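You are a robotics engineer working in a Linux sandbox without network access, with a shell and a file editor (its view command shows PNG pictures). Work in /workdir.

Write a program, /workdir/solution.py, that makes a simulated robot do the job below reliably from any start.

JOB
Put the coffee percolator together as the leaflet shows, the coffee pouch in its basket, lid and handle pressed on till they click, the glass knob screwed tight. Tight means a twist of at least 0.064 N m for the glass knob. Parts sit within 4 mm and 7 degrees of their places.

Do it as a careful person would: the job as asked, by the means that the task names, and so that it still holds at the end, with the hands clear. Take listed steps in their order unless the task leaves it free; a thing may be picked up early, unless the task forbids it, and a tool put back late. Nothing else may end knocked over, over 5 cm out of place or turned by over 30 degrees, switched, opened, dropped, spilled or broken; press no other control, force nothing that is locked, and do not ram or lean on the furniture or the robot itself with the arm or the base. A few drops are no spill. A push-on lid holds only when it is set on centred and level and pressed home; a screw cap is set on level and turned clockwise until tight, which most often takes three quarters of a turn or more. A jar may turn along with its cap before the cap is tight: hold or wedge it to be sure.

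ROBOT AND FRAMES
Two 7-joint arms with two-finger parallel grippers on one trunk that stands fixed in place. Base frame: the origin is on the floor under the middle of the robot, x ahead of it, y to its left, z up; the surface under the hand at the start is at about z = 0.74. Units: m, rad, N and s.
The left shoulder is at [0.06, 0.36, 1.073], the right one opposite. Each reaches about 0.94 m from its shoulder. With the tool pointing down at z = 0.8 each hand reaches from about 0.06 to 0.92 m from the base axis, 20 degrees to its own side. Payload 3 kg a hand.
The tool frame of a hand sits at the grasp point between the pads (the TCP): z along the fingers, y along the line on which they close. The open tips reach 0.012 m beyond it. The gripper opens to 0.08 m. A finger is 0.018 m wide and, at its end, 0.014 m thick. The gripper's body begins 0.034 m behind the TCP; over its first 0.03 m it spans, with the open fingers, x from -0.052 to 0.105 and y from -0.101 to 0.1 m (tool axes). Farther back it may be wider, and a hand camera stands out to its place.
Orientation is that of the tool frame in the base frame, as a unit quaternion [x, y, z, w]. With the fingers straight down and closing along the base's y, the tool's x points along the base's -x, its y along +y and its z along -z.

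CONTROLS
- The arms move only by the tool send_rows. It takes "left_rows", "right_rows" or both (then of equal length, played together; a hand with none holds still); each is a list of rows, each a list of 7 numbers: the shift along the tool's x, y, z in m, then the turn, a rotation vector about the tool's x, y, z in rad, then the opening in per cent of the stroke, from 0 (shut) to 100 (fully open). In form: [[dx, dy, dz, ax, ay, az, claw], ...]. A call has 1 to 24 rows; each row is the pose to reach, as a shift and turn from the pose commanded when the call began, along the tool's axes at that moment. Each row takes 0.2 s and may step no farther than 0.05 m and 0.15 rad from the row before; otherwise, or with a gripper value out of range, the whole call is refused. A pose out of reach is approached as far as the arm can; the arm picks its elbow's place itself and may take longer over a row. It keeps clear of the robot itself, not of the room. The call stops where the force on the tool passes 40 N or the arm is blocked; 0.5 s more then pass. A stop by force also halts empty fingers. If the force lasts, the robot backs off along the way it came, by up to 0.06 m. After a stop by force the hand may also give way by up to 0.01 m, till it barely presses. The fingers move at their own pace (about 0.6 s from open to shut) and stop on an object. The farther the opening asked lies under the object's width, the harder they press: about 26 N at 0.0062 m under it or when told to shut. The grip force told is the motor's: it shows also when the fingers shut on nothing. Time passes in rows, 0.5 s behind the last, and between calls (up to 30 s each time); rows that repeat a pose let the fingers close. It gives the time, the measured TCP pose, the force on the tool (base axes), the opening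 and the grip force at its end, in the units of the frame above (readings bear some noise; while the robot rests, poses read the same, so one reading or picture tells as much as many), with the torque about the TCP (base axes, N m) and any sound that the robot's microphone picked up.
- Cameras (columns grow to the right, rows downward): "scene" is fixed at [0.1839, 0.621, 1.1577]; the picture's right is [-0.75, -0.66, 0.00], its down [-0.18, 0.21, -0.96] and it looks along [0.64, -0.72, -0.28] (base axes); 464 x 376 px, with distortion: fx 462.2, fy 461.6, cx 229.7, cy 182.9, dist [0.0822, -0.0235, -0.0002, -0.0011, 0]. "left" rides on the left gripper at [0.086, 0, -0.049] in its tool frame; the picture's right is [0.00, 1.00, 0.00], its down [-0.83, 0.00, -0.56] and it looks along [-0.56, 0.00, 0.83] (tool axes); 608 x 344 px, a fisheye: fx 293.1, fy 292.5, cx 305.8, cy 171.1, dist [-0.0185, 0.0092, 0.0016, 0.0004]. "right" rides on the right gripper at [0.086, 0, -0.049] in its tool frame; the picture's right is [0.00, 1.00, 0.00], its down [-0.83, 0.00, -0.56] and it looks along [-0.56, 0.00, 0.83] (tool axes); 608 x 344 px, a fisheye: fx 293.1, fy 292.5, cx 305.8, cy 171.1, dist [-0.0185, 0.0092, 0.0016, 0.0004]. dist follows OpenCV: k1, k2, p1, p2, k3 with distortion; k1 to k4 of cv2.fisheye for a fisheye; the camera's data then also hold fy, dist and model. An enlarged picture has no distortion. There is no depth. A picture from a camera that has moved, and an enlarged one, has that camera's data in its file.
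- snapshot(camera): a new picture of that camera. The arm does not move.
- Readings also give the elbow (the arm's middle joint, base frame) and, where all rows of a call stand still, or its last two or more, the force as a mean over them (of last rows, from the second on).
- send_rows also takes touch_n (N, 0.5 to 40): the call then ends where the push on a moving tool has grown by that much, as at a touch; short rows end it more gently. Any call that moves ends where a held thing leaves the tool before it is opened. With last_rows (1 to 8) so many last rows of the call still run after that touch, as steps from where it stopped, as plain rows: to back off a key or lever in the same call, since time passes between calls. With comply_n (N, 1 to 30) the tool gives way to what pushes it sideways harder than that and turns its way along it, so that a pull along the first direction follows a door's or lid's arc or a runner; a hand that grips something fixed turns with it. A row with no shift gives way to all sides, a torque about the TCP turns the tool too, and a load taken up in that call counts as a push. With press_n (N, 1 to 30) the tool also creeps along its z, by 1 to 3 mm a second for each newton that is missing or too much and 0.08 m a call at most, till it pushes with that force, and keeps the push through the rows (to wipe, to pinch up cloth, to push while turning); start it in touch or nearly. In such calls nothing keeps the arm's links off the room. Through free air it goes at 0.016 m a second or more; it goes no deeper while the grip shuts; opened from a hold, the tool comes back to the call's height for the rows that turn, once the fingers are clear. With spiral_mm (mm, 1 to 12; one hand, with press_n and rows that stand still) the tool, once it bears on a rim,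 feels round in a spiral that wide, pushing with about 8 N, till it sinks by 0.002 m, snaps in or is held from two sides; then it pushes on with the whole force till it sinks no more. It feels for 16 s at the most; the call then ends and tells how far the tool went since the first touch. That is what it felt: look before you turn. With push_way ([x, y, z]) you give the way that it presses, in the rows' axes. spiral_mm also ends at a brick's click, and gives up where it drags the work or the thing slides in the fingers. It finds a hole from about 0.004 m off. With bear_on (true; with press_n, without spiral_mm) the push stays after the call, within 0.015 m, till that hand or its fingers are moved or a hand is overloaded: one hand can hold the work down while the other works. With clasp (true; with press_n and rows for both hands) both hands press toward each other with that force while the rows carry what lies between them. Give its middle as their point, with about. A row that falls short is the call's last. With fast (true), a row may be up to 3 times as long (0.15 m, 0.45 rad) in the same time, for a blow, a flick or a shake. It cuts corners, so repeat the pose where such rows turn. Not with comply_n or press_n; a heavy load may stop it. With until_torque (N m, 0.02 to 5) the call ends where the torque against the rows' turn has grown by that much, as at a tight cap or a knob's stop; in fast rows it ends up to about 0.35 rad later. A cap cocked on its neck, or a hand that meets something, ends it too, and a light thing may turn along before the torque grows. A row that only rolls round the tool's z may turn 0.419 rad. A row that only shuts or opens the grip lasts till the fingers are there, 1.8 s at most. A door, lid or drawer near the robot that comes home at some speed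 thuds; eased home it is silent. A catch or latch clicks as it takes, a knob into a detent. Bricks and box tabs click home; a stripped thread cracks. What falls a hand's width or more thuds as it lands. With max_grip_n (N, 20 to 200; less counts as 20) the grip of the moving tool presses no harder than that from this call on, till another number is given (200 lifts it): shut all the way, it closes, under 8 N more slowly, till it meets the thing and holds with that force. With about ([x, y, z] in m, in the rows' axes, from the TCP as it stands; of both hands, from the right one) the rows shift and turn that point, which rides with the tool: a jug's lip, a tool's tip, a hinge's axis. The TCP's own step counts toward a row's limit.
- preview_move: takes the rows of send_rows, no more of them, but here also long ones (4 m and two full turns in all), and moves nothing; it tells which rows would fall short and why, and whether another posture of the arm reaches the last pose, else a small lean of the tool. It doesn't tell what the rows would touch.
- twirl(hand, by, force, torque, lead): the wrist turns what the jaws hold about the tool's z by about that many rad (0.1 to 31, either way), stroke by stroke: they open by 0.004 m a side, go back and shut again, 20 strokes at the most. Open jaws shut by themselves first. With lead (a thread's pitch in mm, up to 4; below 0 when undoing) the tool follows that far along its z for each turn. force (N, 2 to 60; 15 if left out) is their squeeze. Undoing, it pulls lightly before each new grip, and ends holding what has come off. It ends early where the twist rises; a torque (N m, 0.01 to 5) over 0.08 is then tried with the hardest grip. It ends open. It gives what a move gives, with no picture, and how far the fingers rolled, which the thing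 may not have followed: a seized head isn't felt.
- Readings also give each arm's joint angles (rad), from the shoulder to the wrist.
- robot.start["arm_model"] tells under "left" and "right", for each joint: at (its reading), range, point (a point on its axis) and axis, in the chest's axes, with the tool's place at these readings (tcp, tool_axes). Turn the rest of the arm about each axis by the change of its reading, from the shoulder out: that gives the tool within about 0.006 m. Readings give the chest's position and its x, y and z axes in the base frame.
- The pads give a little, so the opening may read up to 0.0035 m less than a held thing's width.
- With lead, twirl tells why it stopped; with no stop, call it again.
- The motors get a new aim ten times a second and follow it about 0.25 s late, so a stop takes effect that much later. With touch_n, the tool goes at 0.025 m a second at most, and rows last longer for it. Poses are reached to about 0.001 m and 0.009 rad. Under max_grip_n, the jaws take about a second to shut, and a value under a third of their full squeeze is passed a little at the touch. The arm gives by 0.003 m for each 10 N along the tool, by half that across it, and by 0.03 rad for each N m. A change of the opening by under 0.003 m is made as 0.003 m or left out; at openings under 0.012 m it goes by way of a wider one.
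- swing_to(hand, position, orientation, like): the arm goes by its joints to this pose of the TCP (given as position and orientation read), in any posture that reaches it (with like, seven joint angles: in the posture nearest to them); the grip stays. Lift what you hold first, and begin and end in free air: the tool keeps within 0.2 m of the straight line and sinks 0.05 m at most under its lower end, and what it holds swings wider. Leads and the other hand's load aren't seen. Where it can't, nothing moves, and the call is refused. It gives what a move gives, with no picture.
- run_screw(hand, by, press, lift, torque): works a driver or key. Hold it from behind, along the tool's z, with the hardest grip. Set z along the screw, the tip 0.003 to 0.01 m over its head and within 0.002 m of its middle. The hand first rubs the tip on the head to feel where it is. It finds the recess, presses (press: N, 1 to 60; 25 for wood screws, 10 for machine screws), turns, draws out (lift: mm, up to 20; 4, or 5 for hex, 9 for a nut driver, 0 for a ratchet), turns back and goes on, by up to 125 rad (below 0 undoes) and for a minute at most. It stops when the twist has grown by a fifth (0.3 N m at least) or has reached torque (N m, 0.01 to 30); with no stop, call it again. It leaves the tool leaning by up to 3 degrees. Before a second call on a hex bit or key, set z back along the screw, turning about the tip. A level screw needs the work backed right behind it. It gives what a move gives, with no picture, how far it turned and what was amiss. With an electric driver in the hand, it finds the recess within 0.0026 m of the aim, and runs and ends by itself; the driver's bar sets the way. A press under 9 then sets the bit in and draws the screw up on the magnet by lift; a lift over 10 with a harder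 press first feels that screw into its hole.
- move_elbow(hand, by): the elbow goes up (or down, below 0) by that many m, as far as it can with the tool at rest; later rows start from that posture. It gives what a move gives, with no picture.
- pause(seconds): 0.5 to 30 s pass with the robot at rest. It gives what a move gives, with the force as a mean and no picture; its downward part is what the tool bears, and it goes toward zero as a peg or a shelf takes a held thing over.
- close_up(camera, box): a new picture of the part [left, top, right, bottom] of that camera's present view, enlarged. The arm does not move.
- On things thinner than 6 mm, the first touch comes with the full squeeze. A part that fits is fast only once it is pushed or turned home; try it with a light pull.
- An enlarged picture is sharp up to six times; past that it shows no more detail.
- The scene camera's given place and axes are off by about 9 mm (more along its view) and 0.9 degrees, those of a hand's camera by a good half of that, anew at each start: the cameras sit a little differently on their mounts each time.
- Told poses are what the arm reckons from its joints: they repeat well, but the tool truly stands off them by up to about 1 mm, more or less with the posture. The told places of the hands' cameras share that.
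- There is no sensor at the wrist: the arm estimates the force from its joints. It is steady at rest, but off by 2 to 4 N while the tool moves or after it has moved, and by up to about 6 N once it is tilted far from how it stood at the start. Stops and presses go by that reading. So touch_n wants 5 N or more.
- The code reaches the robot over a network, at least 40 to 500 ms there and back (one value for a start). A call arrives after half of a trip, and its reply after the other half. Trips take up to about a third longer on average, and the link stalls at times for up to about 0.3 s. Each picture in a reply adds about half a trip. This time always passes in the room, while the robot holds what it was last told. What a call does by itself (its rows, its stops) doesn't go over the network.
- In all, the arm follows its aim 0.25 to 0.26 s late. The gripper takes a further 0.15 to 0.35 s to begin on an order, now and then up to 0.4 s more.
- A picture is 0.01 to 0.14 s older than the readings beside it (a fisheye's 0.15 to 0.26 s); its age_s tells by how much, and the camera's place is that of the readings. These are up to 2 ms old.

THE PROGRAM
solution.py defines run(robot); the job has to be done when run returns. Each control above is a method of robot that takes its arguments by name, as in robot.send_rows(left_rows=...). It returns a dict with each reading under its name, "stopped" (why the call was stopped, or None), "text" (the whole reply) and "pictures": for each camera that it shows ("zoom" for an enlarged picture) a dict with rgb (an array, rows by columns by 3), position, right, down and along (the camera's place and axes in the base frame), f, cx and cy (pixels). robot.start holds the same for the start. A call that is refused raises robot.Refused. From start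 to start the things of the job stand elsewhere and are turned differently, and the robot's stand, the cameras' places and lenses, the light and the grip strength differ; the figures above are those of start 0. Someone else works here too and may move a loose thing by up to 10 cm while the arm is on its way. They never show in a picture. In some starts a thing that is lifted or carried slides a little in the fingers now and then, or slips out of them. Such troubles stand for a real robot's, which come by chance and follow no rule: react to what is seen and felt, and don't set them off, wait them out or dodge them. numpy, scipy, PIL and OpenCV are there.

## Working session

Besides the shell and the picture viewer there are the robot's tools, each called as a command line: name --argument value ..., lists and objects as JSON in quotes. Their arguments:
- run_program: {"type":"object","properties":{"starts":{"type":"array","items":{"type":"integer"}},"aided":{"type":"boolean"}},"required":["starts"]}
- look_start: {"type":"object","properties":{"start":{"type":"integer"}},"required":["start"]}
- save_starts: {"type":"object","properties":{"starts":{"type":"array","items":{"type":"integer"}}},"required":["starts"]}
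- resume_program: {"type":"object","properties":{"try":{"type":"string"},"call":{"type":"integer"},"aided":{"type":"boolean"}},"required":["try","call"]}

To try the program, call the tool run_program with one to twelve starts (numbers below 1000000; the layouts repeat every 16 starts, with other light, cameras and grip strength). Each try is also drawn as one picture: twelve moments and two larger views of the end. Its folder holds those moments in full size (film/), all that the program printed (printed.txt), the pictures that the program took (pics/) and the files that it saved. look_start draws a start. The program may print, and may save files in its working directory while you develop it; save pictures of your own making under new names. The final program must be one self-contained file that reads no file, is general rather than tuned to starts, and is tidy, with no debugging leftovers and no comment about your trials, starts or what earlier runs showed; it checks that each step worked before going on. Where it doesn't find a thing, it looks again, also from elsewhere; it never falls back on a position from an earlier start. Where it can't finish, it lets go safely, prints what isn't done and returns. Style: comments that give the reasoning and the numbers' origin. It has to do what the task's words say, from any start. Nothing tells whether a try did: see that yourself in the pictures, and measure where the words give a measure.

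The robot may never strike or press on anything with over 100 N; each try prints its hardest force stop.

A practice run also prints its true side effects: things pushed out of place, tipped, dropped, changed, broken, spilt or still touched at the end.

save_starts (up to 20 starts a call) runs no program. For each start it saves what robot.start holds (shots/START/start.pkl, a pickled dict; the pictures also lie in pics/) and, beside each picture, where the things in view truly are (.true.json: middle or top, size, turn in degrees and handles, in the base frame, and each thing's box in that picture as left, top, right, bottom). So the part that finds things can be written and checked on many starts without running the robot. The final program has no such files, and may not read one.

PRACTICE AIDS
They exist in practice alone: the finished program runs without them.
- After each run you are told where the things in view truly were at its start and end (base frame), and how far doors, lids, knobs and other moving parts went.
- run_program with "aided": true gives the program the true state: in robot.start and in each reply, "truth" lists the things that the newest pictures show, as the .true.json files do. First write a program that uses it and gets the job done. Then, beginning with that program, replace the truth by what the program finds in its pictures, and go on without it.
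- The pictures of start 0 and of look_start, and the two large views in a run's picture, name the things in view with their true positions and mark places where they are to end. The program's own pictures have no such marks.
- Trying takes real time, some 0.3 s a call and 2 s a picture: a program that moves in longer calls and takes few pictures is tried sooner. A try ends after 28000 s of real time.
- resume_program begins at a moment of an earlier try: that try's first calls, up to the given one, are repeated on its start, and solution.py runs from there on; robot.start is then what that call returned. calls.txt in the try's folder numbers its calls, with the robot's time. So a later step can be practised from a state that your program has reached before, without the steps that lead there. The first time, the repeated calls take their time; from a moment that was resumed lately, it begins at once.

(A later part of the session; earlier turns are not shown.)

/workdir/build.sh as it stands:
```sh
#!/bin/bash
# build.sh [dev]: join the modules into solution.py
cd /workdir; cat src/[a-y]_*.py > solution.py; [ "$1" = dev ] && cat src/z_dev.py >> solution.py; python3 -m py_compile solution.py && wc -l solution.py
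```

```bash
cd /workdir && for s in 71 87; do grep -E "Trouble|survey|set down|thud|END" runs/058_start$s/dev.txt | sed -E 's/front [0-9.]+ yaw -?[0-9]+ //; s/ (lid|pla|kno|han) [0-9.]+ \([^)]*\)//g; s/hold.*//' | cut -c1-200; done
```

```text
[21 44s] survey 4 pot 0.88 (0.781,-0.099) bas 1.07 (0.695,0.199) ste 1.02 (0.849,0.129) pou 0.60 (0.590,0.082) spr 0.90 (0.720,0.111)
[49 111s] Trouble: the fingers shut on 0 mm, which isn't the pot.
[69 156s] survey 4 pot 0.88 (0.719,-0.112) bas 1.08 (0.694,0.199) ste 1.00 (0.849,0.129) pou 0.67 (0.602,0.074) spr 0.94 (0.722,0.104)
[81 186s] set down at [ 0.7264 -0.0728  0.9167]
[122 278s] survey 4 pot 1.01 (0.705,-0.030) bas 1.10 (0.704,0.195) ste 0.97 (0.856,0.127) pou 0.77 (0.602,0.077) spr 0.84 (0.723,0.105)
[140 319s] set down at [0.8093 0.1495 0.9247]
[181 405s] set down at [0.7795 0.1504 0.8035]
[474 1000s] set down at [ 0.6494 -0.1735  0.8036]
[531 1132s] END real 894s cpu 51s
[21 44s] survey 4 pot 0.95 (0.785,-0.106) bas 1.13 (0.702,0.189) ste 0.91 (0.850,0.120) pou 0.92 (0.605,0.073) spr 0.86 (0.725,0.102)
[54 115s] set down at [ 0.6889 -0.0636  0.9237]
[95 200s] survey 4 pot 1.04 (0.689,-0.016) bas 1.13 (0.704,0.194) ste 0.95 (0.856,0.124) pou 0.92 (0.601,0.076) spr 0.85 (0.723,0.104)
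[112 237s] set down at [0.8096 0.1511 0.9242]
[120 251s] Trouble: the stem is not in the fingers.
[140 293s] survey 4 pot 1.06 (0.689,-0.015) bas 1.11 (0.704,0.194) ste 1.17 (0.774,0.099) pou 0.91 (0.601,0.076) spr 0.84 (0.723,0.103)
[151 323s] Trouble: the stem is not in the fingers.
[171 364s] survey 4 pot 1.06 (0.690,-0.018) bas 1.13 (0.704,0.194) pou 0.92 (0.601,0.076) spr 0.79 (0.723,0.103) ste 0.97 (0.774,0.178) LIES
[183 410s] Trouble: the stem is not in the fingers.
[203 454s] survey 4 pot 1.05 (0.689,-0.015) bas 1.14 (0.704,0.194) pou 0.89 (0.601,0.076) spr 0.81 (0.723,0.103) ste 1.03 (0.848,0.261) LIES
[219 501s] set down at [0.8253 0.2441 0.8028]
[236 537s] set down at [0.8097 0.1677 0.8694]
[283 626s] set down at [0.7791 0.2106 0.8044]
[319 695s] Trouble: the basket is not in the fingers.
[339 736s] survey 4 pot 1.03 (0.689,-0.015) bas 1.17 (0.707,0.180) pou 0.93 (0.601,0.076)
[351 764s] Trouble: the basket is not in the fingers.
[371 806s] survey 4 pot 1.01 (0.690,-0.018) bas 1.14 (0.702,0.182) pou 0.95 (0.601,0.076)
[378 825s] Trouble: the basket is not where it was seen.
[398 867s] survey 4 pot 0.99 (0.690,-0.018) bas 1.13 (0.797,0.165) pou 0.92 (0.601,0.076)
[410 897s] Trouble: the basket is not in the fingers.
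[430 939s] survey 4 pot 1.01 (0.689,-0.016) bas 1.14 (0.781,0.140) pou 0.92 (0.601,0.076)
[702 1452s] set down at [ 0.619  -0.1445  0.8035]
[710 1468s] Trouble: the handle is not in the fingers.
[730 1510s] survey 4 pot 0.71 (0.691,-0.016)
[780 1624s] END real 1168s cpu 114s
```

```bash
cd /workdir && grep -E -B2 "not in the fingers" runs/058_start87/dev.txt | cut -c1-190; grep -E "TRUE" runs/058_start87/dev.txt | sed -E 's/ at \[[^]]*\]//' | awk '!s[$1]++' | cut -c1-170
```

```text
[119 248s] picked stem left tilt0 roll0 yaw-16 cost1.1 hold [ -0.1  -0.7 131.9]
[120 251s]   send l {} [0.7593 0.0845 0.969 ] F [-1.1, -0.2, 2.2] w 0.0 stopped in row 9 (left hand): the held thing left the tool; 
[120 251s] Trouble: the stem is not in the fingers.
--
[150 320s] picked stem left tilt0 roll0 yaw-20 cost0.2 hold [ -0.2  -1.  131.6]
[151 323s]   send l {} [0.746  0.0656 1.0234] F [-0.7, -1.0, 0.7] w 0.0 stopped in row 9 (left hand): the held thing left the tool; 
[151 323s] Trouble: the stem is not in the fingers.
--
[181 400s] picked stem left* tilt-10 roll0 yaw66 cost8.6 hold [121.   -0.2  10.5]
[183 410s]   send l {} [0.817  0.2317 0.7718] F [-2.2, -0.7, 1.2] w 0.0 stopped in row 20 (left hand): the held thing left the tool;
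[183 410s] Trouble: the stem is not in the fingers.
--
[318 693s] picked basket left tilt0 roll0 yaw31 cost0.2 hold [-0.6  1.  32.6]
[319 695s]   send l {} [0.7028 0.1604 0.8821] F [-1.0, -0.6, 1.2] w 0.0 stopped in row 5 (left hand): the held thing left the tool; 
[319 695s] Trouble: the basket is not in the fingers.
--
[350 763s] picked basket left tilt0 roll0 yaw29 cost0.2 hold [-0.8  0.3 31.9]
[351 764s]   send l {} [0.7057 0.1615 0.8812] F [0.2, 0.3, 1.5] w 0.0 stopped in row 5 (left hand): the held thing left the tool; 
[351 764s] Trouble: the basket is not in the fingers.
--
[409 895s] picked basket left tilt0 roll0 yaw-15 cost0.6 hold [ 0.2 -0.2 31.6]
[410 897s]   send l {} [0.775  0.1264 0.8525] F [0.8, 0.7, 0.8] w 0.0 stopped in row 6 (left hand): the held thing left the tool; 
[410 897s] Trouble: the basket is not in the fingers.
--
[709 1464s] picked handle right tilt0 roll0 yaw79 cost0.3 hold [-63.3   0.4   2.4]
[710 1468s]   send r {} [ 0.6201 -0.1964  0.8316] F [0.2, 0.8, -1.0] w 0.0 stopped in row 18 (right hand): the held thing left the tool
[710 1468s] Trouble: the handle is not in the fingers.
[248 560s]   see measure_load stem m0.82 moved [ 0.1 -1.6  0.9] lean 0.2 err [-0.9 -0.8  0.8] tilt 0 TRUE-vs-grip(tool) [ 0.3 -1.2 -0.1]
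[294 650s]   see measure_load spring m0.92 moved [0.3 0.5 0. ] lean 0.0 err [ 0.3  0.6 -1. ] tilt 0 TRUE-vs-grip(tool) [ 0. -0. -1.]
[443 971s]   see measure_load basket m0.82 moved [-0.6 -0.5  0.3] lean 0.1 err [-0.2 -1.4  0.7] tilt 0 TRUE-vs-grip(tool) [-0.5  0.8  0.4]
[475 1034s]   see measure_load pouch m0.68 moved [ 0.5 -1.4  0. ] lean 0.0 err [-0.1 -1.3  0.6] tilt 0 TRUE-vs-grip(tool) [ 0.5 -0.4  0.6]
[507 1091s]   see measure_load plate m0.81 moved [-0.7 -0.   0.4] lean 0.3 err [-0.9  2.  -0.2] tilt 0 TRUE-vs-grip(tool) [-2.  -0.2 -0.6]
[536 1141s]   see measure_load lid m0.57 moved [ 0.8 -5.2 -1.3] lean 7.1 err [-1.3  1.3 -1.3] tilt 0 TRUE-vs-grip(tool) [-2.2  0.3 -0.5]
[564 1198s]   see measure_load knob m0.88 moved [-2.5 -1.1  0. ] lean 0.0 err [-1.6  1.3  0.3] tilt 0 TRUE-vs-grip(tool) [-2.3  1.1  0.3]
[756 1565s]   see measure_load handle m0.93 moved [-3.4 -8.7 -2.2] lean 7.5 err [-1.   0.6 -0.6] tilt 0 TRUE-vs-grip(tool) [-0.9  0.2 -0.9]
```

```bash
cd /workdir && ./build.sh && python3 dev/lint.py; wc -l solution.py; sed -n 1,330p solution.py
```

```text
1853 solution.py
unused ['_', '__init__']
undefined []
blue {'redness', 'light'}
cool {'redness', 'light'}
pale {'redness'}
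dark {'redness'}
brown {'warmth'}
long []
1853 solution.py
"""Put the coffee percolator together.

The leaflet's order is: stem into the well of the pot, then spring, basket, pouch and spreader
plate down the stem, lid pressed on, knob screwed into the lid, handle pressed onto its pin.

Every part is round, so each is described by its cross-section and found by laying the edges of
that shape over the pictures of the hand cameras. Each part is measured three times: on the
table to grip it, in the fingers to aim it, and in its place to check it.

Units are m, rad and N in the base frame, except where a table says mm.
"""
from copy import copy
from dataclasses import dataclass, replace
from functools import cached_property, lru_cache
from itertools import product

import cv2
import numpy as np
from scipy.optimize import least_squares
from scipy.spatial.transform import Rotation

MM = 0.001
TABLE = 0.74  # height of the table top, from the task
UP = np.array([0.0, 0.0, 1.0])
SKIN = 5 * MM  # spacing of the points that stand for a surface when room is checked


def unit(v):
    return v / (np.linalg.norm(v, axis=-1, keepdims=True) + 1e-12)


def turn(vector):
    """The matrix of a rotation vector."""
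    return Rotation.from_rotvec(vector).as_matrix()


def heading(angle):
    """The level unit vector at this angle from the base's x."""
    return np.array([np.cos(angle), np.sin(angle), 0.0])


def sloping(angle, slope):
    return np.cos(slope) * heading(angle) + np.sin(slope) * UP


def bearing(v):
    return float(np.arctan2(v[1], v[0]))


def wrap(angle):
    return (angle + np.pi) % (2 * np.pi) - np.pi


def gap(a, b):
    """The level distance between points."""
    return np.linalg.norm(np.asarray(a)[..., :2] - np.asarray(b)[..., :2], axis=-1)


def at_height(point, z):
    return np.array([point[0], point[1], z])


def square_to(axis):
    """Two unit vectors that make a right-handed frame with the axis."""
    first = unit(np.cross(np.eye(3)[np.argmin(np.abs(axis))], axis))
    return first, np.cross(axis, first)


def ring(radius, height, count):
    return np.array([radius * heading(2 * np.pi * k / count) + height * UP for k in range(count)])


def grid(spans, step):
    """Shifts in steps over a box with these half sizes."""
    lines = [np.arange(-round(span / step), round(span / step) + 1) * step for span in spans]
    return np.stack(np.meshgrid(*lines, indexing="ij"), axis=-1).reshape(-1, len(spans))


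# The part of the table's plane that the hands can reach, in steps of 3 mm.
TABLE_SPOTS = np.array([0.74, -0.12, TABLE]) + grid((0.24, 0.58, 0), 3 * MM)


@dataclass(frozen=True)
class Place:
    """Where a round part is: the middle of its foot, the way its axis points, and how well
    that matched the picture (0 to 1)."""
    foot: np.ndarray
    axis: np.ndarray
    match: float = 0.0

    def frame(self):
        return np.column_stack([*square_to(self.axis), self.axis])

    def along(self, distance):
        return self.foot + distance * self.axis

    def moved(self, shift):
        return replace(self, foot=self.foot + shift)

    def turned(self, spin, about):
        return replace(self, foot=about + turn(spin * UP) @ (self.foot - about), axis=turn(spin * UP) @ self.axis)

    def lies(self):
        return self.axis[2] < 0.7


# ---------------------------------------------------------------------------------- shapes


class Lathe:
    """A solid of revolution, given by its cross-section: (radius, height) in mm, out along the
    bottom, up the outside, in over the top and down the bore. Flutes, coils or folds take the
    true edges up to rough mm from it."""

    CELL = 0.25 * MM

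    def __init__(self, *section, rough=0.3):
        self.section, self.rough = np.array(section, float) * MM, rough * MM
        self.radius, self.height = self.section.max(axis=0)
        solid = np.zeros((int(self.height / self.CELL) + 5, int(self.radius / self.CELL) + 5), np.uint8)
        cv2.fillPoly(solid, [np.round(self.section / self.CELL + [0, 2]).astype(np.int32)], 1)
        # Shaved by a cell, so that a point on the surface doesn't hide itself.
        self.solid = cv2.erode(solid, np.ones((3, 3), np.uint8)) > 0
        self.sides = np.roll(self.section, -1, axis=0) - self.section
        self.normals = unit(self.sides[:, ::-1] * [1, -1])
        outline = np.vstack([np.linspace(corner, corner + side, int(np.linalg.norm(side) / SKIN) + 1, endpoint=False)
                             for corner, side in zip(self.section, self.sides)])
        self.skin = np.vstack([ring(r, z, int(2 * np.pi * r / SKIN) + 1) for r, z in outline])

    def hides(self, place, points, eye):
        """Which of the points this solid hides from the eye."""
        frame = place.frame()
        start = (points - place.foot) @ frame
        way = unit(eye - points) @ frame
        # Each ray is followed through the ball round the solid.
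        ball = np.hypot(self.radius, self.height / 2)
        entry = np.maximum(0.7 * MM, ((self.height / 2 * UP - start) * way).sum(axis=1) - ball)
        steps = entry[:, None] + np.arange(0, 2 * ball, 0.8 * MM)
        x, y, z = (start[:, k, None] + way[:, k, None] * steps for k in range(3))
        rows = np.clip(z / self.CELL + 2.5, 0, self.solid.shape[0] - 1).astype(int)
        columns = np.minimum(np.hypot(x, y) / self.CELL + 0.5, self.solid.shape[1] - 1).astype(int)
        return self.solid[rows, columns].any(axis=1)

    def surface(self, place):
        return place.foot + self.skin @ place.frame().T

    def screen(self, place):
        return lambda points, eye: self.hides(place, points, eye)

    def edges(self, place, eye, spacing):
        """Points on the edges that show from the eye, and the edges' directions there."""
        frame = place.frame()
        ex, ey, ez = (eye - place.foot) @ frame
        out, toward = np.hypot(ex, ey) + 1e-9, np.arctan2(ey, ex)
        points, ways = [], []
        for k, (r, z) in enumerate(self.section):
            before, after = self.normals[k - 1], self.normals[k]
            if r > 0 and before[0] * after[1] > before[1] * after[0]:
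                # A corner that stands out of the section is a circle. A sharp one always shows
                # as an edge, a blunt one only where the surface turns away from the eye.
                count = max(12, int(2 * np.pi * r / spacing))
                angle = toward + (np.arange(count) + 0.5) * 2 * np.pi / count
                sight = np.column_stack([out * np.cos(angle - toward) - r, np.full(count, ez - z)])
                first, second = sight @ before > 0, sight @ after > 0
                angle = angle[(first | second) if before @ after < 0.6 else (first != second)]
                points.append(np.column_stack([r * np.cos(angle), r * np.sin(angle), 0 * angle + z]))
                ways.append(np.column_stack([-np.sin(angle), np.cos(angle), 0 * angle]))
            if after[0] > 0.05:
                # An outward side is a cone, whose outline is two straight lines.
                cosine = (r - after[1] * (ez - z) / after[0]) / out
                count = int(np.linalg.norm(self.sides[k]) / spacing + 0.5)
                if abs(cosine) < 1 and count:
                    line = self.section[k] + (np.arange(count)[:, None] + 0.5) / count * self.sides[k]
                    for angle in toward + np.array([-1, 1]) * np.arccos(cosine):
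                        plane = np.array([heading(angle), UP])
                        points.append(line @ plane)
                        ways.append(np.tile(unit(self.sides[k]) @ plane, (count, 1)))
        points, ways = place.foot + np.vstack(points) @ frame.T, np.vstack(ways) @ frame.T
        shown = ~self.hides(place, points, eye)
        return points[shown], ways[shown]


# -------------------------------------------------------------------------------- pictures


def sample(image, pixels):
    """The image's values at these pixels; zero outside it."""
    shape = pixels.shape[:-1]
    flat = np.clip(pixels.reshape(-1, 2), -9, 9999).astype(np.float32)
    # OpenCV's remap takes fewer than 32768 points a row.
    padded = np.vstack([flat, np.zeros((-len(flat) % 256 + 256, 2), np.float32)]).reshape(-1, 256, 2)
    values = cv2.remap(image, padded, None, cv2.INTER_LINEAR)
    return values.reshape(-1, *image.shape[2:])[:len(flat)].reshape(shape + image.shape[2:])


def disc(radius):
    return cv2.getStructuringElement(cv2.MORPH_ELLIPSE, (2 * round(radius) + 1,) * 2)


class View:
    """An enlarged picture, which is a plain pinhole's, the place of its camera, and the screen
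    that its own hand makes. A screen tells which of some points it hides from an eye."""

    # A step in the logarithm of the light of this much a pixel counts as half an edge. The
    # wood's grain and the soft shadows stay well under it.
    EDGE = 0.03

    def __init__(self, picture, mount, hand):
        self.picture, self.hand, self.focal = picture, hand, picture["f"]
        self.centre = np.array([picture["cx"], picture["cy"]])
        self.remount(mount)
        # With logarithms, an edge counts as much in the dark pot as in the sun.
        self.light = np.log(cv2.GaussianBlur(picture["rgb"].astype(np.float32), (0, 0), 0.8) + 10)
        dx, dy = (cv2.Sobel(self.light, -1, k, 1 - k, scale=1 / 8) for k in (1, 0))
        self.slopes = np.dstack([(dx * dx).mean(2), (dx * dy).mean(2), (dy * dy).mean(2)])
        self.fields = {}

    def remount(self, mount):
        """Correct the camera's told place by a shift and a turn along its own axes."""
        told = np.array([self.picture[k] for k in ("right", "down", "along")])
        self.eye = self.picture["position"] + mount[:3] @ told
        self.axes = turn(mount[3:]).T @ told

    def pixels(self, points):
        local = (points - self.eye) @ self.axes.T
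        return self.centre + self.focal * local[..., :2] / np.maximum(local[..., 2:], 1e-3)

    def pixel_size(self, point):
        return max((point - self.eye) @ self.axes[2], 0.03) / self.focal

    def shows(self, points):
        pixels = self.pixels(points)
        inside = ((pixels > 2) & (pixels < np.array(self.light.shape[1::-1]) - 3)).all(axis=-1)
        return inside & ~self.hand(points, self.eye)

    @cached_property
    def colours(self):
        """Each pixel's brightness, warmth (red over blue) and redness (red over green), as
        logarithms less the table's. That takes out the light and the camera's colour cast.
        Brightness is taken against the pixels round about, which takes out the shadows too."""
        red, green, blue = cv2.split(self.light)
        light = (red + green + blue) / 3
        around = cv2.medianBlur((light * 40).astype(np.uint8), 91) / np.float32(40)  # it takes bytes only
        table = self.pixels(TABLE_SPOTS[self.shows(TABLE_SPOTS)])
        return [plane - np.median(sample(plane, table)) for plane in (light - around, red - blue, red - green)]

    @cached_property
    def grey(self):
        """A mask of what isn't wood. The table's sheen is up to 0.25 less warm than the rest of
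        it; paper and steel are greyer."""
        return cv2.morphologyEx((self.colours[1] < -0.25).astype(np.float32), cv2.MORPH_OPEN, disc(4))

    def silhouette(self, skin):
        """A mask of the pixels that a thing with this skin covers."""
        mask = np.zeros(self.light.shape[:2], np.float32)
        x, y = np.round(self.pixels(skin)).astype(int).T
        inside = (x >= 0) & (y >= 0) & (x < mask.shape[1]) & (y < mask.shape[0])
        mask[y[inside], x[inside]] = 1
        return cv2.erode(cv2.dilate(mask, disc(12)), disc(10))  # fills in between the skin's points

    def across(self, points, ways):
        """In the picture, the unit normals of edges that run these ways."""
        run = unit(self.pixels(points + MM * ways) - self.pixels(points))
        return run[:, ::-1] * [1, -1]

    def field(self, blur):
        """Each pixel's edge as a vector at twice its angle and at most 1 long, smeared over
        about blur pixels. Along a line it adds up; on dots and noise it cancels."""
        blur = max(1, round(blur))
        if blur not in self.fields:
            xx, xy, yy = cv2.split(self.slopes)
            field = np.dstack([xx - yy, 2 * xy]) / (xx + yy + self.EDGE ** 2)[..., None]
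            field = cv2.GaussianBlur(field, (0, 0), blur) * np.hypot(1, blur / 1.5)
            self.fields[blur] = field / np.maximum(1, np.linalg.norm(field, axis=2, keepdims=True))
        return self.fields[blur]

    def support(self, points, ways, shifts, step):
        """For each shift of these edges, how well the picture bears them out (0 to 1)."""
        nx, ny = self.across(points, ways).T
        field = self.field(0.5 * step / self.pixel_size(points.mean(axis=0)))
        found = sample(field, self.pixels(points + shifts[:, None]))
        return (found[..., 0] * (nx * nx - ny * ny) + found[..., 1] * 2 * nx * ny).mean(axis=1)

    def nearest_edges(self, points, ways, reach):
        """For each point, the best edge of its direction within reach pixels: where it is, its
        normal, and its strength (0 for none)."""
        pixels, normals = self.pixels(points), self.across(points, ways)
        offsets = np.arange(-np.ceil(reach) - 1, np.ceil(reach) + 1.5)
        xx, xy, yy = np.moveaxis(sample(self.slopes, pixels[:, None] + offsets[:, None] * normals[:, None]), 2, 0)
        nx, ny = normals[:, :1], normals[:, 1:]
        energy = np.maximum(xx * nx * nx + 2 * xy * nx * ny + yy * ny * ny, 0)
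        # With 0.8 of its energy along the normal, an edge runs within 27 degrees of the way sought.
        strength = energy / (energy + self.EDGE ** 2) * (energy > 0.8 * (xx + yy))
        # A parabola through three neighbours places each peak to a fraction of a pixel.
        left, here, right = (np.sqrt(energy[:, k:len(offsets) - 2 + k]) for k in range(3))
        peak = (here >= left) & (here > right)
        offsets = offsets[1:-1] + peak * 0.5 * (right - left) / np.where(peak, 2 * here - left - right, 1)
        strength = strength[:, 1:-1] * peak
        pick = np.arange(len(points)), np.argmax(strength * np.exp(-(offsets / reach) ** 2), axis=1)
        return pixels + offsets[pick][:, None] * normals, normals, strength[pick]


def visible_edges(view, shape, place, spacing, screens):
    points, ways = shape.edges(place, view.eye, spacing)
    shown = view.shows(points)
    for screen in screens:
        shown &= ~screen(points, view.eye)
    return points[shown], ways[shown]


def fit(views, shape, place, slack, lean=0.0, screens=(), reach=2 * MM):
    """Move the shape from a place that is right within about reach till its edges lie on those
    in the views. slack (x, y, z) and lean tell how far it can truly be off in each way; zero
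    holds it. The result's match is the share of its edges that were found."""
    slack = np.array([*slack, lean, lean]) + 1e-9
    first, sideways = place, np.array(square_to(place.axis))
    centre = first.along(shape.height / 2)

    def moved(change):
        spin = turn(change[3:] @ sideways)
        return lambda points: centre + change[:3] + (points - centre) @ spin.T

    change, match = np.zeros(5), 0.0
    # Least squares, with the search for each point's edge narrowed round by round.
    for share in (1, 0.7, 0.5, 0.3, 0.15, 0, 0):
        rows, misses, hits = [np.diag(1 / slack)], [-change / slack], []
        for view in views:
            size = view.pixel_size(centre)
            points, ways = visible_edges(view, shape, place, 5 * size, screens)
            if len(points) < 12:
```

```bash
cd /workdir && sed -n 330,700p solution.py
```

```text
            if len(points) < 12:
                continue
            span = max(1.8, max(share * reach, 1.5 * shape.rough) / size)
            found, normals, strength = view.nearest_edges(points, ways, span)
            miss = ((found - view.pixels(points)) * normals).sum(axis=1)
            # Neighbouring points share their errors, so each counts as good to 2 pixels only.
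            weight = np.sqrt(strength / (1 + (miss / (0.4 * span)) ** 2)) / 2
            slopes = [((view.pixels(moved(nudge)(points)) - view.pixels(points)) * normals).sum(axis=1) / 1e-5
                      for nudge in 1e-5 * np.eye(5)]
            rows.append(np.column_stack(slopes) * weight[:, None])
            misses.append(miss * weight)
            hits.append(np.sqrt(strength) * (np.abs(miss) < max(1.0, shape.rough / size)))
        if not hits:
            return replace(first, match=0.0)
        change = change + slack * np.linalg.lstsq(np.vstack(rows) * slack, np.concatenate(misses), rcond=None)[0]
        place = Place(moved(change)(first.foot), turn(change[3:] @ sideways) @ first.axis)
        match = float(np.concatenate(hits).mean())
    return replace(place, match=match)


def locate(views, shape, place, spans, lean=0.0, screens=()):
    """Find the shape within spans (x, y, z) of the place: try a grid of shifts, a finer one
    round each of the best few, and fit from there. Several are followed up because the two
    edges of a thin wall are easily taken for each other."""
    spacing = (shape.radius + shape.height) / 20
    edges = [(view, *visible_edges(view, shape, place, spacing, screens)) for view in views]

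    def scores(shifts, step):
        return sum((view.support(points, ways, shifts, step) for view, points, ways in edges if len(points)),
                   np.zeros(len(shifts)))

    step = max(1.2 * MM, max(spans) / 10)
    coarse = grid(spans, step)
    fine = grid(np.minimum(spans, step), step / 3)
    remaining, results = scores(coarse, step), []
    while len(results) < 4 and remaining.max() > -1:
        shift = coarse[np.argmax(remaining)]
        remaining[np.linalg.norm(coarse - shift, axis=1) < 1.9 * step] = -1
        shift = shift + fine[np.argmax(scores(shift + fine, step / 3))]
        results.append(fit(views, shape, place.moved(shift), spans, lean, screens,
                           reach=step / 2 + lean * (shape.radius + shape.height / 2)))
    return max(results, key=lambda result: result.match)


def calibrate(views, shape, place, screens):
    """The camera's error on its mount, and the place of a shape that it saw from all sides: only
    with the right mount do the views agree on that place. Also gives how far they still differ."""
    mount, spans = np.zeros(6), (0.015, 0.015, 0.01)
    top = shape.height * UP
    for _ in range(3):
        seen = []
        for view in views:
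            view.remount(mount)
            found = locate([view], shape, place, spans, screens=screens)
            seen.append(view.axes @ (found.foot + top - view.eye))

        def misses(guess):
            for view in views:
                view.remount(guess[:6])
            common = at_height(guess[6:], TABLE) + top
            apart = [view.eye + point @ view.axes - common for view, point in zip(views, seen)]
            # A view is good to about 0.3 mm; the task puts the mount's error at 5 mm and 0.009 rad.
            return np.concatenate([np.ravel(apart) / (0.3 * MM), guess[:3] / (5 * MM), guess[3:6] / 0.009])

        best = least_squares(misses, [*mount, *place.foot[:2]], x_scale=MM, loss="soft_l1")
        mount, place, spans = best.x[:6], Place(at_height(best.x[6:], TABLE), UP), (3 * MM,) * 3
    return mount, place, np.abs(best.fun[:-6]).max() * 0.3 * MM


# ----------------------------------------------------------------------------------- parts


# Colours as View.colours gives them; the limits lie about halfway between part and table.
def blue(light, warmth, redness):
    return warmth < -0.9


def cool(light, warmth, redness):
    return warmth < -0.16


def pale(light, warmth, redness):
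    return (warmth < -0.16) & (warmth > -0.9) & (light > -0.8)


def dark(light, warmth, redness):
    return (light < -0.4) & (warmth < 0) & (warmth > -0.9)


def brown(light, warmth, redness):
    return (light < -0.3) & (redness > -0.03)


@dataclass(frozen=True, eq=False)
class Part:
    """A part as it is seen, held and fitted. The lengths are measured on the parts."""
    name: str
    shape: Lathe
    colour: object  # tells its colour from the table's ...
    face: tuple     # ... on this circle (radius and height in mm)
    grip: float     # height of the TCP over its foot: low enough to hold, with the tips clear
    width: float    # across that grip
    seat: float     # height of its foot over the pot's once it is in place
    waist: float = 0.0  # if it can lie on its side: how far from its foot it is taken then ...
    slope: float = 0.0  # ... and how its axis slopes


POT = Part("pot", Lathe((0, 0), (55, 0), (56, 3), (49.6, 136), (48.7, 138), (46.35, 138), (53, 4), (0, 4)),
           cool, (30, 138), grip=0.128, width=0.003, seat=0.0)
STEM = Part("stem", Lathe((0, 0), (25.3, 0), (26, 3.3), (4, 18.3), (4, 59), (8.7, 59), (9, 62.3), (4, 62.3), (4, 141),
                          (2.9, 142), (0, 142)),
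            pale, (16, 10), grip=0.132, width=0.008, seat=0.004, waist=0.08, slope=-0.158)
SPRING = Part("spring", Lathe((5.9, 0.7), (7.9, 0.7), (7.9, 17), (5.9, 17), rough=0.7),
              dark, (4, 11), grip=0.014, width=0.016, seat=0.066, waist=0.0085)
BASKET = Part("basket", Lathe((4.5, 0), (39.2, 0), (40.8, 1.7), (42.5, 40), (40.4, 40), (39, 2), (7, 2), (7, 33),
                              (6.3, 34), (4.5, 34)),
              pale, (24, 38), grip=0.032, width=0.014, seat=0.084)
POUCH = Part("pouch", Lathe((9, 0), (25.3, 0), (30.4, 9), (30.2, 13), (26, 26), (11.6, 26), (8.5, 21), rough=1.0),
             pale, (18, 26), grip=0.017, width=0.059, seat=0.087)
PLATE = Part("plate", Lathe((4.5, 0), (43.4, 0), (43.5, 2), (8, 2), (8, 15.3), (7.3, 16), (4.5, 16)),
             pale, (28, 2), grip=0.017, width=0.016, seat=0.124)
LID = Part("lid", Lathe((43.8, 0), (45.2, 0), (45.8, 7), (49.9, 7), (50, 9), (48.8, 9.6), (16, 20), (16, 32),
                        (10.8, 32), (10.8, 16), (44, 7)),
           blue, (33, 15), grip=0.034, width=0.032, seat=0.131)
KNOB = Part("knob", Lathe((0, 0), (10, 0), (10, 6.7), (16, 6.7), (16.4, 18.5), (14.5, 27), (8, 32), (0, 33), rough=0.8),
            pale, (7, 24), grip=0.021, width=0.032, seat=0.157)
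HANDLE = Part("handle", Lathe((4.5, 0), (12, 0), (12, 28), (13, 58.5), (12, 83.5), (9, 89.5), (0, 89.5), (0, 30),
                              (4.5, 30)),
              brown, (4, 45), grip=0.0635, width=0.0255, seat=0.032, waist=0.0635, slope=0.018)
STEPS = (STEM, SPRING, BASKET, POUCH, PLATE, LID, KNOB, HANDLE)
# These are too small or too uneven for their size in a picture to tell how far off they are.
ROUGH = (SPRING, POUCH, KNOB)

RIM = ring(POT.shape.radius, POT.shape.height, 12)
# The handle's pin stands this far out from the pot's axis, on a bracket opposite the spout.
PIN, PIN_OUT = Lathe((0, 0), (4, 0), (4, 29), (3, 30), (0, 30)), 0.086
# Spout, bracket and pin as tubes: distance out toward the pin, height and radius, in mm.
TUBES = (((-52, 52, 9), (-73, 69, 8), (-76, 108, 7), (-93, 130, 5)),
         ((54, 31, 8), (94, 31, 8)),
         ((86, 35, 4), (86, 62, 4)))


def tubes(pot, yaw):
    """Points along the pot's tubes when the pin faces this way, with direction and radius."""
    plane, rows = np.array([heading(yaw), UP]), []
    for tube in TUBES:
        for first, last in zip(tube, tube[1:]):
            line = np.linspace(first, last, 8) * MM
            way = unit(line[1, :2] - line[0, :2]) @ plane
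            rows.append(np.column_stack([pot.foot + line[:, :2] @ plane, np.tile(way, (8, 1)), line[:, 2]]))
    return np.split(np.vstack(rows), [3, 6], axis=1)


def pot_yaw(views, pot):
    """The way the pot's pin faces: where the outlines of its tubes meet the most edges."""
    def score(view, yaw):
        centres, ways, radii = tubes(pot, yaw)
        sideways = radii * unit(np.cross(ways, view.eye - centres))
        points, ways = np.vstack([centres - sideways, centres + sideways]), np.vstack([ways, ways])
        shown = view.shows(points) & ~POT.shape.hides(pot, points, view.eye)
        if not shown.any():
            return 0.0
        return shown.sum() * view.support(points[shown], ways[shown], np.zeros((1, 3)), 3 * MM)[0]

    return max(np.radians(np.arange(-180, 180, 2)), key=lambda yaw: sum(score(view, yaw) for view in views))


def middle(part, place):
    return place.along(part.shape.height / 2)


def at_rest(part, place):
    """The measured place, put down on the table. Only the stem is long enough to lie at any
    slope, with its tip propped on something."""
    if not place.lies():
        return Place(at_height(place.foot, TABLE), UP, place.match)
    axis = place.axis if part is STEM else sloping(bearing(place.axis), part.slope)
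    place = Place(middle(part, place) - axis * part.shape.height / 2, axis, place.match)
    return place.moved((TABLE - part.shape.surface(place)[:, 2].min()) * UP)


def resting_places(part, fallen):
    """The ways the part is laid out or, once fallen, can rest, with its middle over the origin."""
    axes = [UP] if part is not HANDLE or fallen else []
    if part is HANDLE or fallen and part.waist:
        axes += [sloping(angle, part.slope) for angle in np.radians(np.arange(0, 360, 30 if part is SPRING else 10))]
    return [at_rest(part, Place(-axis * part.shape.height / 2, axis)).moved(-TABLE * UP) for axis in axes]


def face(part, place):
    """Points that have the part's colour: on its face or, if it lies, along its axis."""
    if place.lies():
        return np.linspace(place.along(0.1 * part.shape.height), place.along(0.9 * part.shape.height), 10)
    return place.foot + ring(*np.array(part.face) * MM, 10)


def sightings(view, covered, part, spots, fallen):
    """The likeliest places of the part among these spots of the table, in one wide view. The
    pixels that other parts cover, and the shadows at their edges, are left out."""
    member = part.colour(*view.colours) * (1 - cv2.dilate(covered, disc(3)))
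    near = cv2.dilate(member, np.ones((5, 5)))
    peaks = []
    for rest in resting_places(part, fallen):
        marks = face(part, rest)
        # Two of the marks are enough to rule out nearly all of the table.
        likely = spots[sample(near, view.pixels(spots + marks[2::5, None])).max(axis=0) > 0.5]
        likely = likely[view.shows(likely + marks.mean(axis=0))]
        share = sample(member, view.pixels(likely + marks[:, None])).mean(axis=0)
        likely, share = likely[share > 0.55], share[share > 0.55]  # most of the face has the colour
        # Within a tile of 5 cm the same edges show, so they are worked out once for it.
        tiles = np.floor(likely[:, :2] / 0.05) @ [1000, 1]
        for tile in np.unique(tiles):
            inside = tiles == tile
            centre = likely[inside].mean(axis=0)
            points, ways = part.shape.edges(rest.moved(centre), view.eye, (part.shape.radius + part.shape.height) / 14)
            scores = share[inside] * view.support(points, ways, likely[inside] - centre, 3 * MM)
            best = scores.argmax()
            peaks.append((scores[best], share[inside][best], rest.moved(likely[inside][best])))
    found = []
    for _, share, place in sorted(peaks, key=lambda peak: -peak[0]):
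        # Some wood shows round a real part; a drawing on the leaflet has only paper round it.
        around = at_height(middle(part, place), TABLE) + ring(part.shape.radius + 0.01, 0, 16)
        on_wood = sample(1 - view.grey, view.pixels(around)).mean() > 0.2
        if on_wood and len(found) < 5 and all(gap(place.foot, other.foot) > 0.015 for other in found):
            lean = 0.15 if place.lies() else 0.0  # about one step of the resting places
            reach = 3 * MM + lean * part.shape.height / 2
            place = fit([view], part.shape, place, (5 * MM, 5 * MM, 4 * MM), lean, reach=reach)
            shown = view.shows(part.shape.edges(place, view.eye, 3 * MM)[0]).mean()
            found.append(replace(place, match=place.match * share * shown))
    return found


# ----------------------------------------------------------------------------------- hands


class Mishap(Exception):
    """A step went wrong, in a way that a new look and a new try may mend."""


# From the task: the camera's place and axes in the tool frame, and how far the tips stand out.
CAMERA = np.array([0.086, 0.0, -0.049])
CAMERA_AXES = unit(np.array([[0, 1, 0], [-0.83, 0, -0.56], [-0.56, 0, 0.83]]))
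TIPS = 0.012
# From the arm's model: the wrist lies behind the TCP and off the tool's axis, and at most so
# far from the shoulder.
WRIST_BEHIND, WRIST_ASIDE, STRETCH = 0.207, 0.088, 0.719


@dataclass(frozen=True)
class Pose:
    """Where the TCP is and how the hand is held. At yaw 0 the fingers point down with the
    camera on the robot's side. tilt swings the tips away from the camera's side, and roll
    lowers one finger. The yaw isn't wrapped, so it also tells how the wrist is wound."""
    position: np.ndarray
    yaw: float
    tilt: float = 0.0
    roll: float = 0.0

    @cached_property
    def axes(self):
        return Rotation.from_euler("ZXY", [self.yaw, self.roll, np.pi - self.tilt]).as_matrix()

    def angles(self):
        return np.array([self.yaw, self.tilt, self.roll])

    def moved(self, shift):
        return replace(self, position=self.position + shift)

    def outward(self, points):
        """Points of the tool frame in the base frame."""
        return self.position + points @ self.axes.T

    def inward(self, points):
        return (points - self.position) @ self.axes

    def putting(self, point, target):
        """The hand held like this, with this point of the tool frame at the target."""
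        return self.moved(target - self.outward(point))

    def way_to(self, goal, step):
        """Poses at even steps to the goal. Turns of 0.1 rad keep within the rows' limit, also
        in a long call about a changing axis."""
        shift, spin = goal.position - self.position, goal.angles() - self.angles()
        count = int(max(np.linalg.norm(shift) / step, np.abs(spin).sum() / 0.1)) + 1
        return [Pose(self.position + share * shift, *(self.angles() + share * spin))
                for share in np.arange(1, count + 1) / count]


def hand_boxes(opening):
    """The hand as boxes in the tool frame, each by two corners in mm. The first five, which
    are pads, fingers and palm, are those that the camera can see."""
    y = opening / 2 / MM
    return MM * np.array([[(-9, y, -9), (9, y + 15, 12)], [(-9, -y - 15, -9), (9, -y, 12)],
                          [(-11, y, -40), (11, y + 27, -9)], [(-11, -y - 27, -40), (11, -y, -9)],
                          [(-20, -104, -110), (20, 104, -35)],
                          [(-54, -16, -88), (-29, 16, -43)],  # the box behind the palm
                          [(20, -14, -100), (110, 14, -62)], [(76, -14, -75), (98, 14, -45)],  # the camera
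                          [(-48, -90, -WRIST_BEHIND / MM), (48, 90, -110)]])


@lru_cache(maxsize=None)
def hand_skin(opening):
    faces = []
    for low, high in hand_boxes(opening):
        lines = [np.linspace(a, b, int((b - a) / (2 * SKIN)) + 2) for a, b in zip(low, high)]
        points = np.array(list(product(*lines)))
        faces.append(points[(np.isclose(points, low) | np.isclose(points, high)).any(axis=1)])
    return np.vstack(faces)


def hand_screen(pose, opening):
    def hides(points, eye):
        start = pose.inward(eye)
        # Grown by 1.5 mm, lest a finger's own outline be taken for a part's.
        boxes = hand_boxes(opening)[:5, :, None] + np.array([-1.5 * MM, 1.5 * MM])[:, None, None]
        crossings = (boxes - start) / (pose.inward(points) - start + 1e-12)
        enter, leave = crossings.min(axis=1).max(axis=-1), crossings.max(axis=1).min(axis=-1)
        return ((enter < leave) & (enter < 1) & (leave > 0)).any(axis=0)
    return hides


# The under side of a ball as thick as the forearm.
FOREARM = np.vstack([ring(0.07 * np.sin(a), -0.07 * np.cos(a), int(40 * np.sin(a)) + 1)
                     for a in np.linspace(0, np.pi / 2, 9)])


class Arm:
    """One arm, its camera and what it holds."""

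    def __init__(self, robot, name):
        self.robot, self.name, self.side = robot, name, 1 if name == "left" else -1
        self.shoulder = np.array([0.06, 0.36 * self.side, 1.073])
        self.lens = robot.start["pictures"][name]
        self.mount, self.calibrated = np.zeros(6), False
        self.pose, self.opening = Pose(np.zeros(3), 0.0), 0.08
        # The part held, the pose and width of its grip, its place and skin in the tool frame.
        self.part = self.taken = self.span = self.hold = self.load = None
        self.clicked = False  # whether a catch has been heard to take
        self.read(robot.start)

    def read(self, reply):
        yaw, roll, pitch = Rotation.from_quat(reply[self.name + "_orientation"]).as_euler("ZXY")
        self.pose = Pose(np.array(reply[self.name + "_position"]), self.pose.yaw + wrap(yaw - self.pose.yaw),
                         wrap(np.pi - pitch), roll)
        self.width = reply[self.name + "_width"]
        self.clicked |= "snap" in reply["text"].partition("heard")[2]
        if self.part and self.width < self.span / 2:
            part, self.part = self.part, None
            raise Mishap(f"the {part.name} is not in the fingers")

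    # -- what it can reach

    def azimuth(self, point):
        return bearing(point - self.shoulder)

    def yaws(self, point):
        """The hand's yaws at a point, in steps of 15 degrees. By the arm's model the last joint
        goes 164 degrees either way from a middle that lies 45 degrees inward."""
        return self.azimuth(point) + np.radians(-45 * self.side + np.arange(-150, 151, 15))

    def wrist(self, pose):
        behind = pose.outward(-WRIST_BEHIND * UP)
        inward = self.shoulder - behind
        return behind + WRIST_ASIDE * unit(inward - (inward @ pose.axes[:, 2]) * pose.axes[:, 2])

    def spare_reach(self, pose):
        return STRETCH - np.linalg.norm(self.wrist(pose) - self.shoulder)

    def reaches(self, pose):
        """Whether it can take this pose near the table. The wrist doesn't bend far enough for
        a hand that points away from the shoulder by over 43 degrees."""
```

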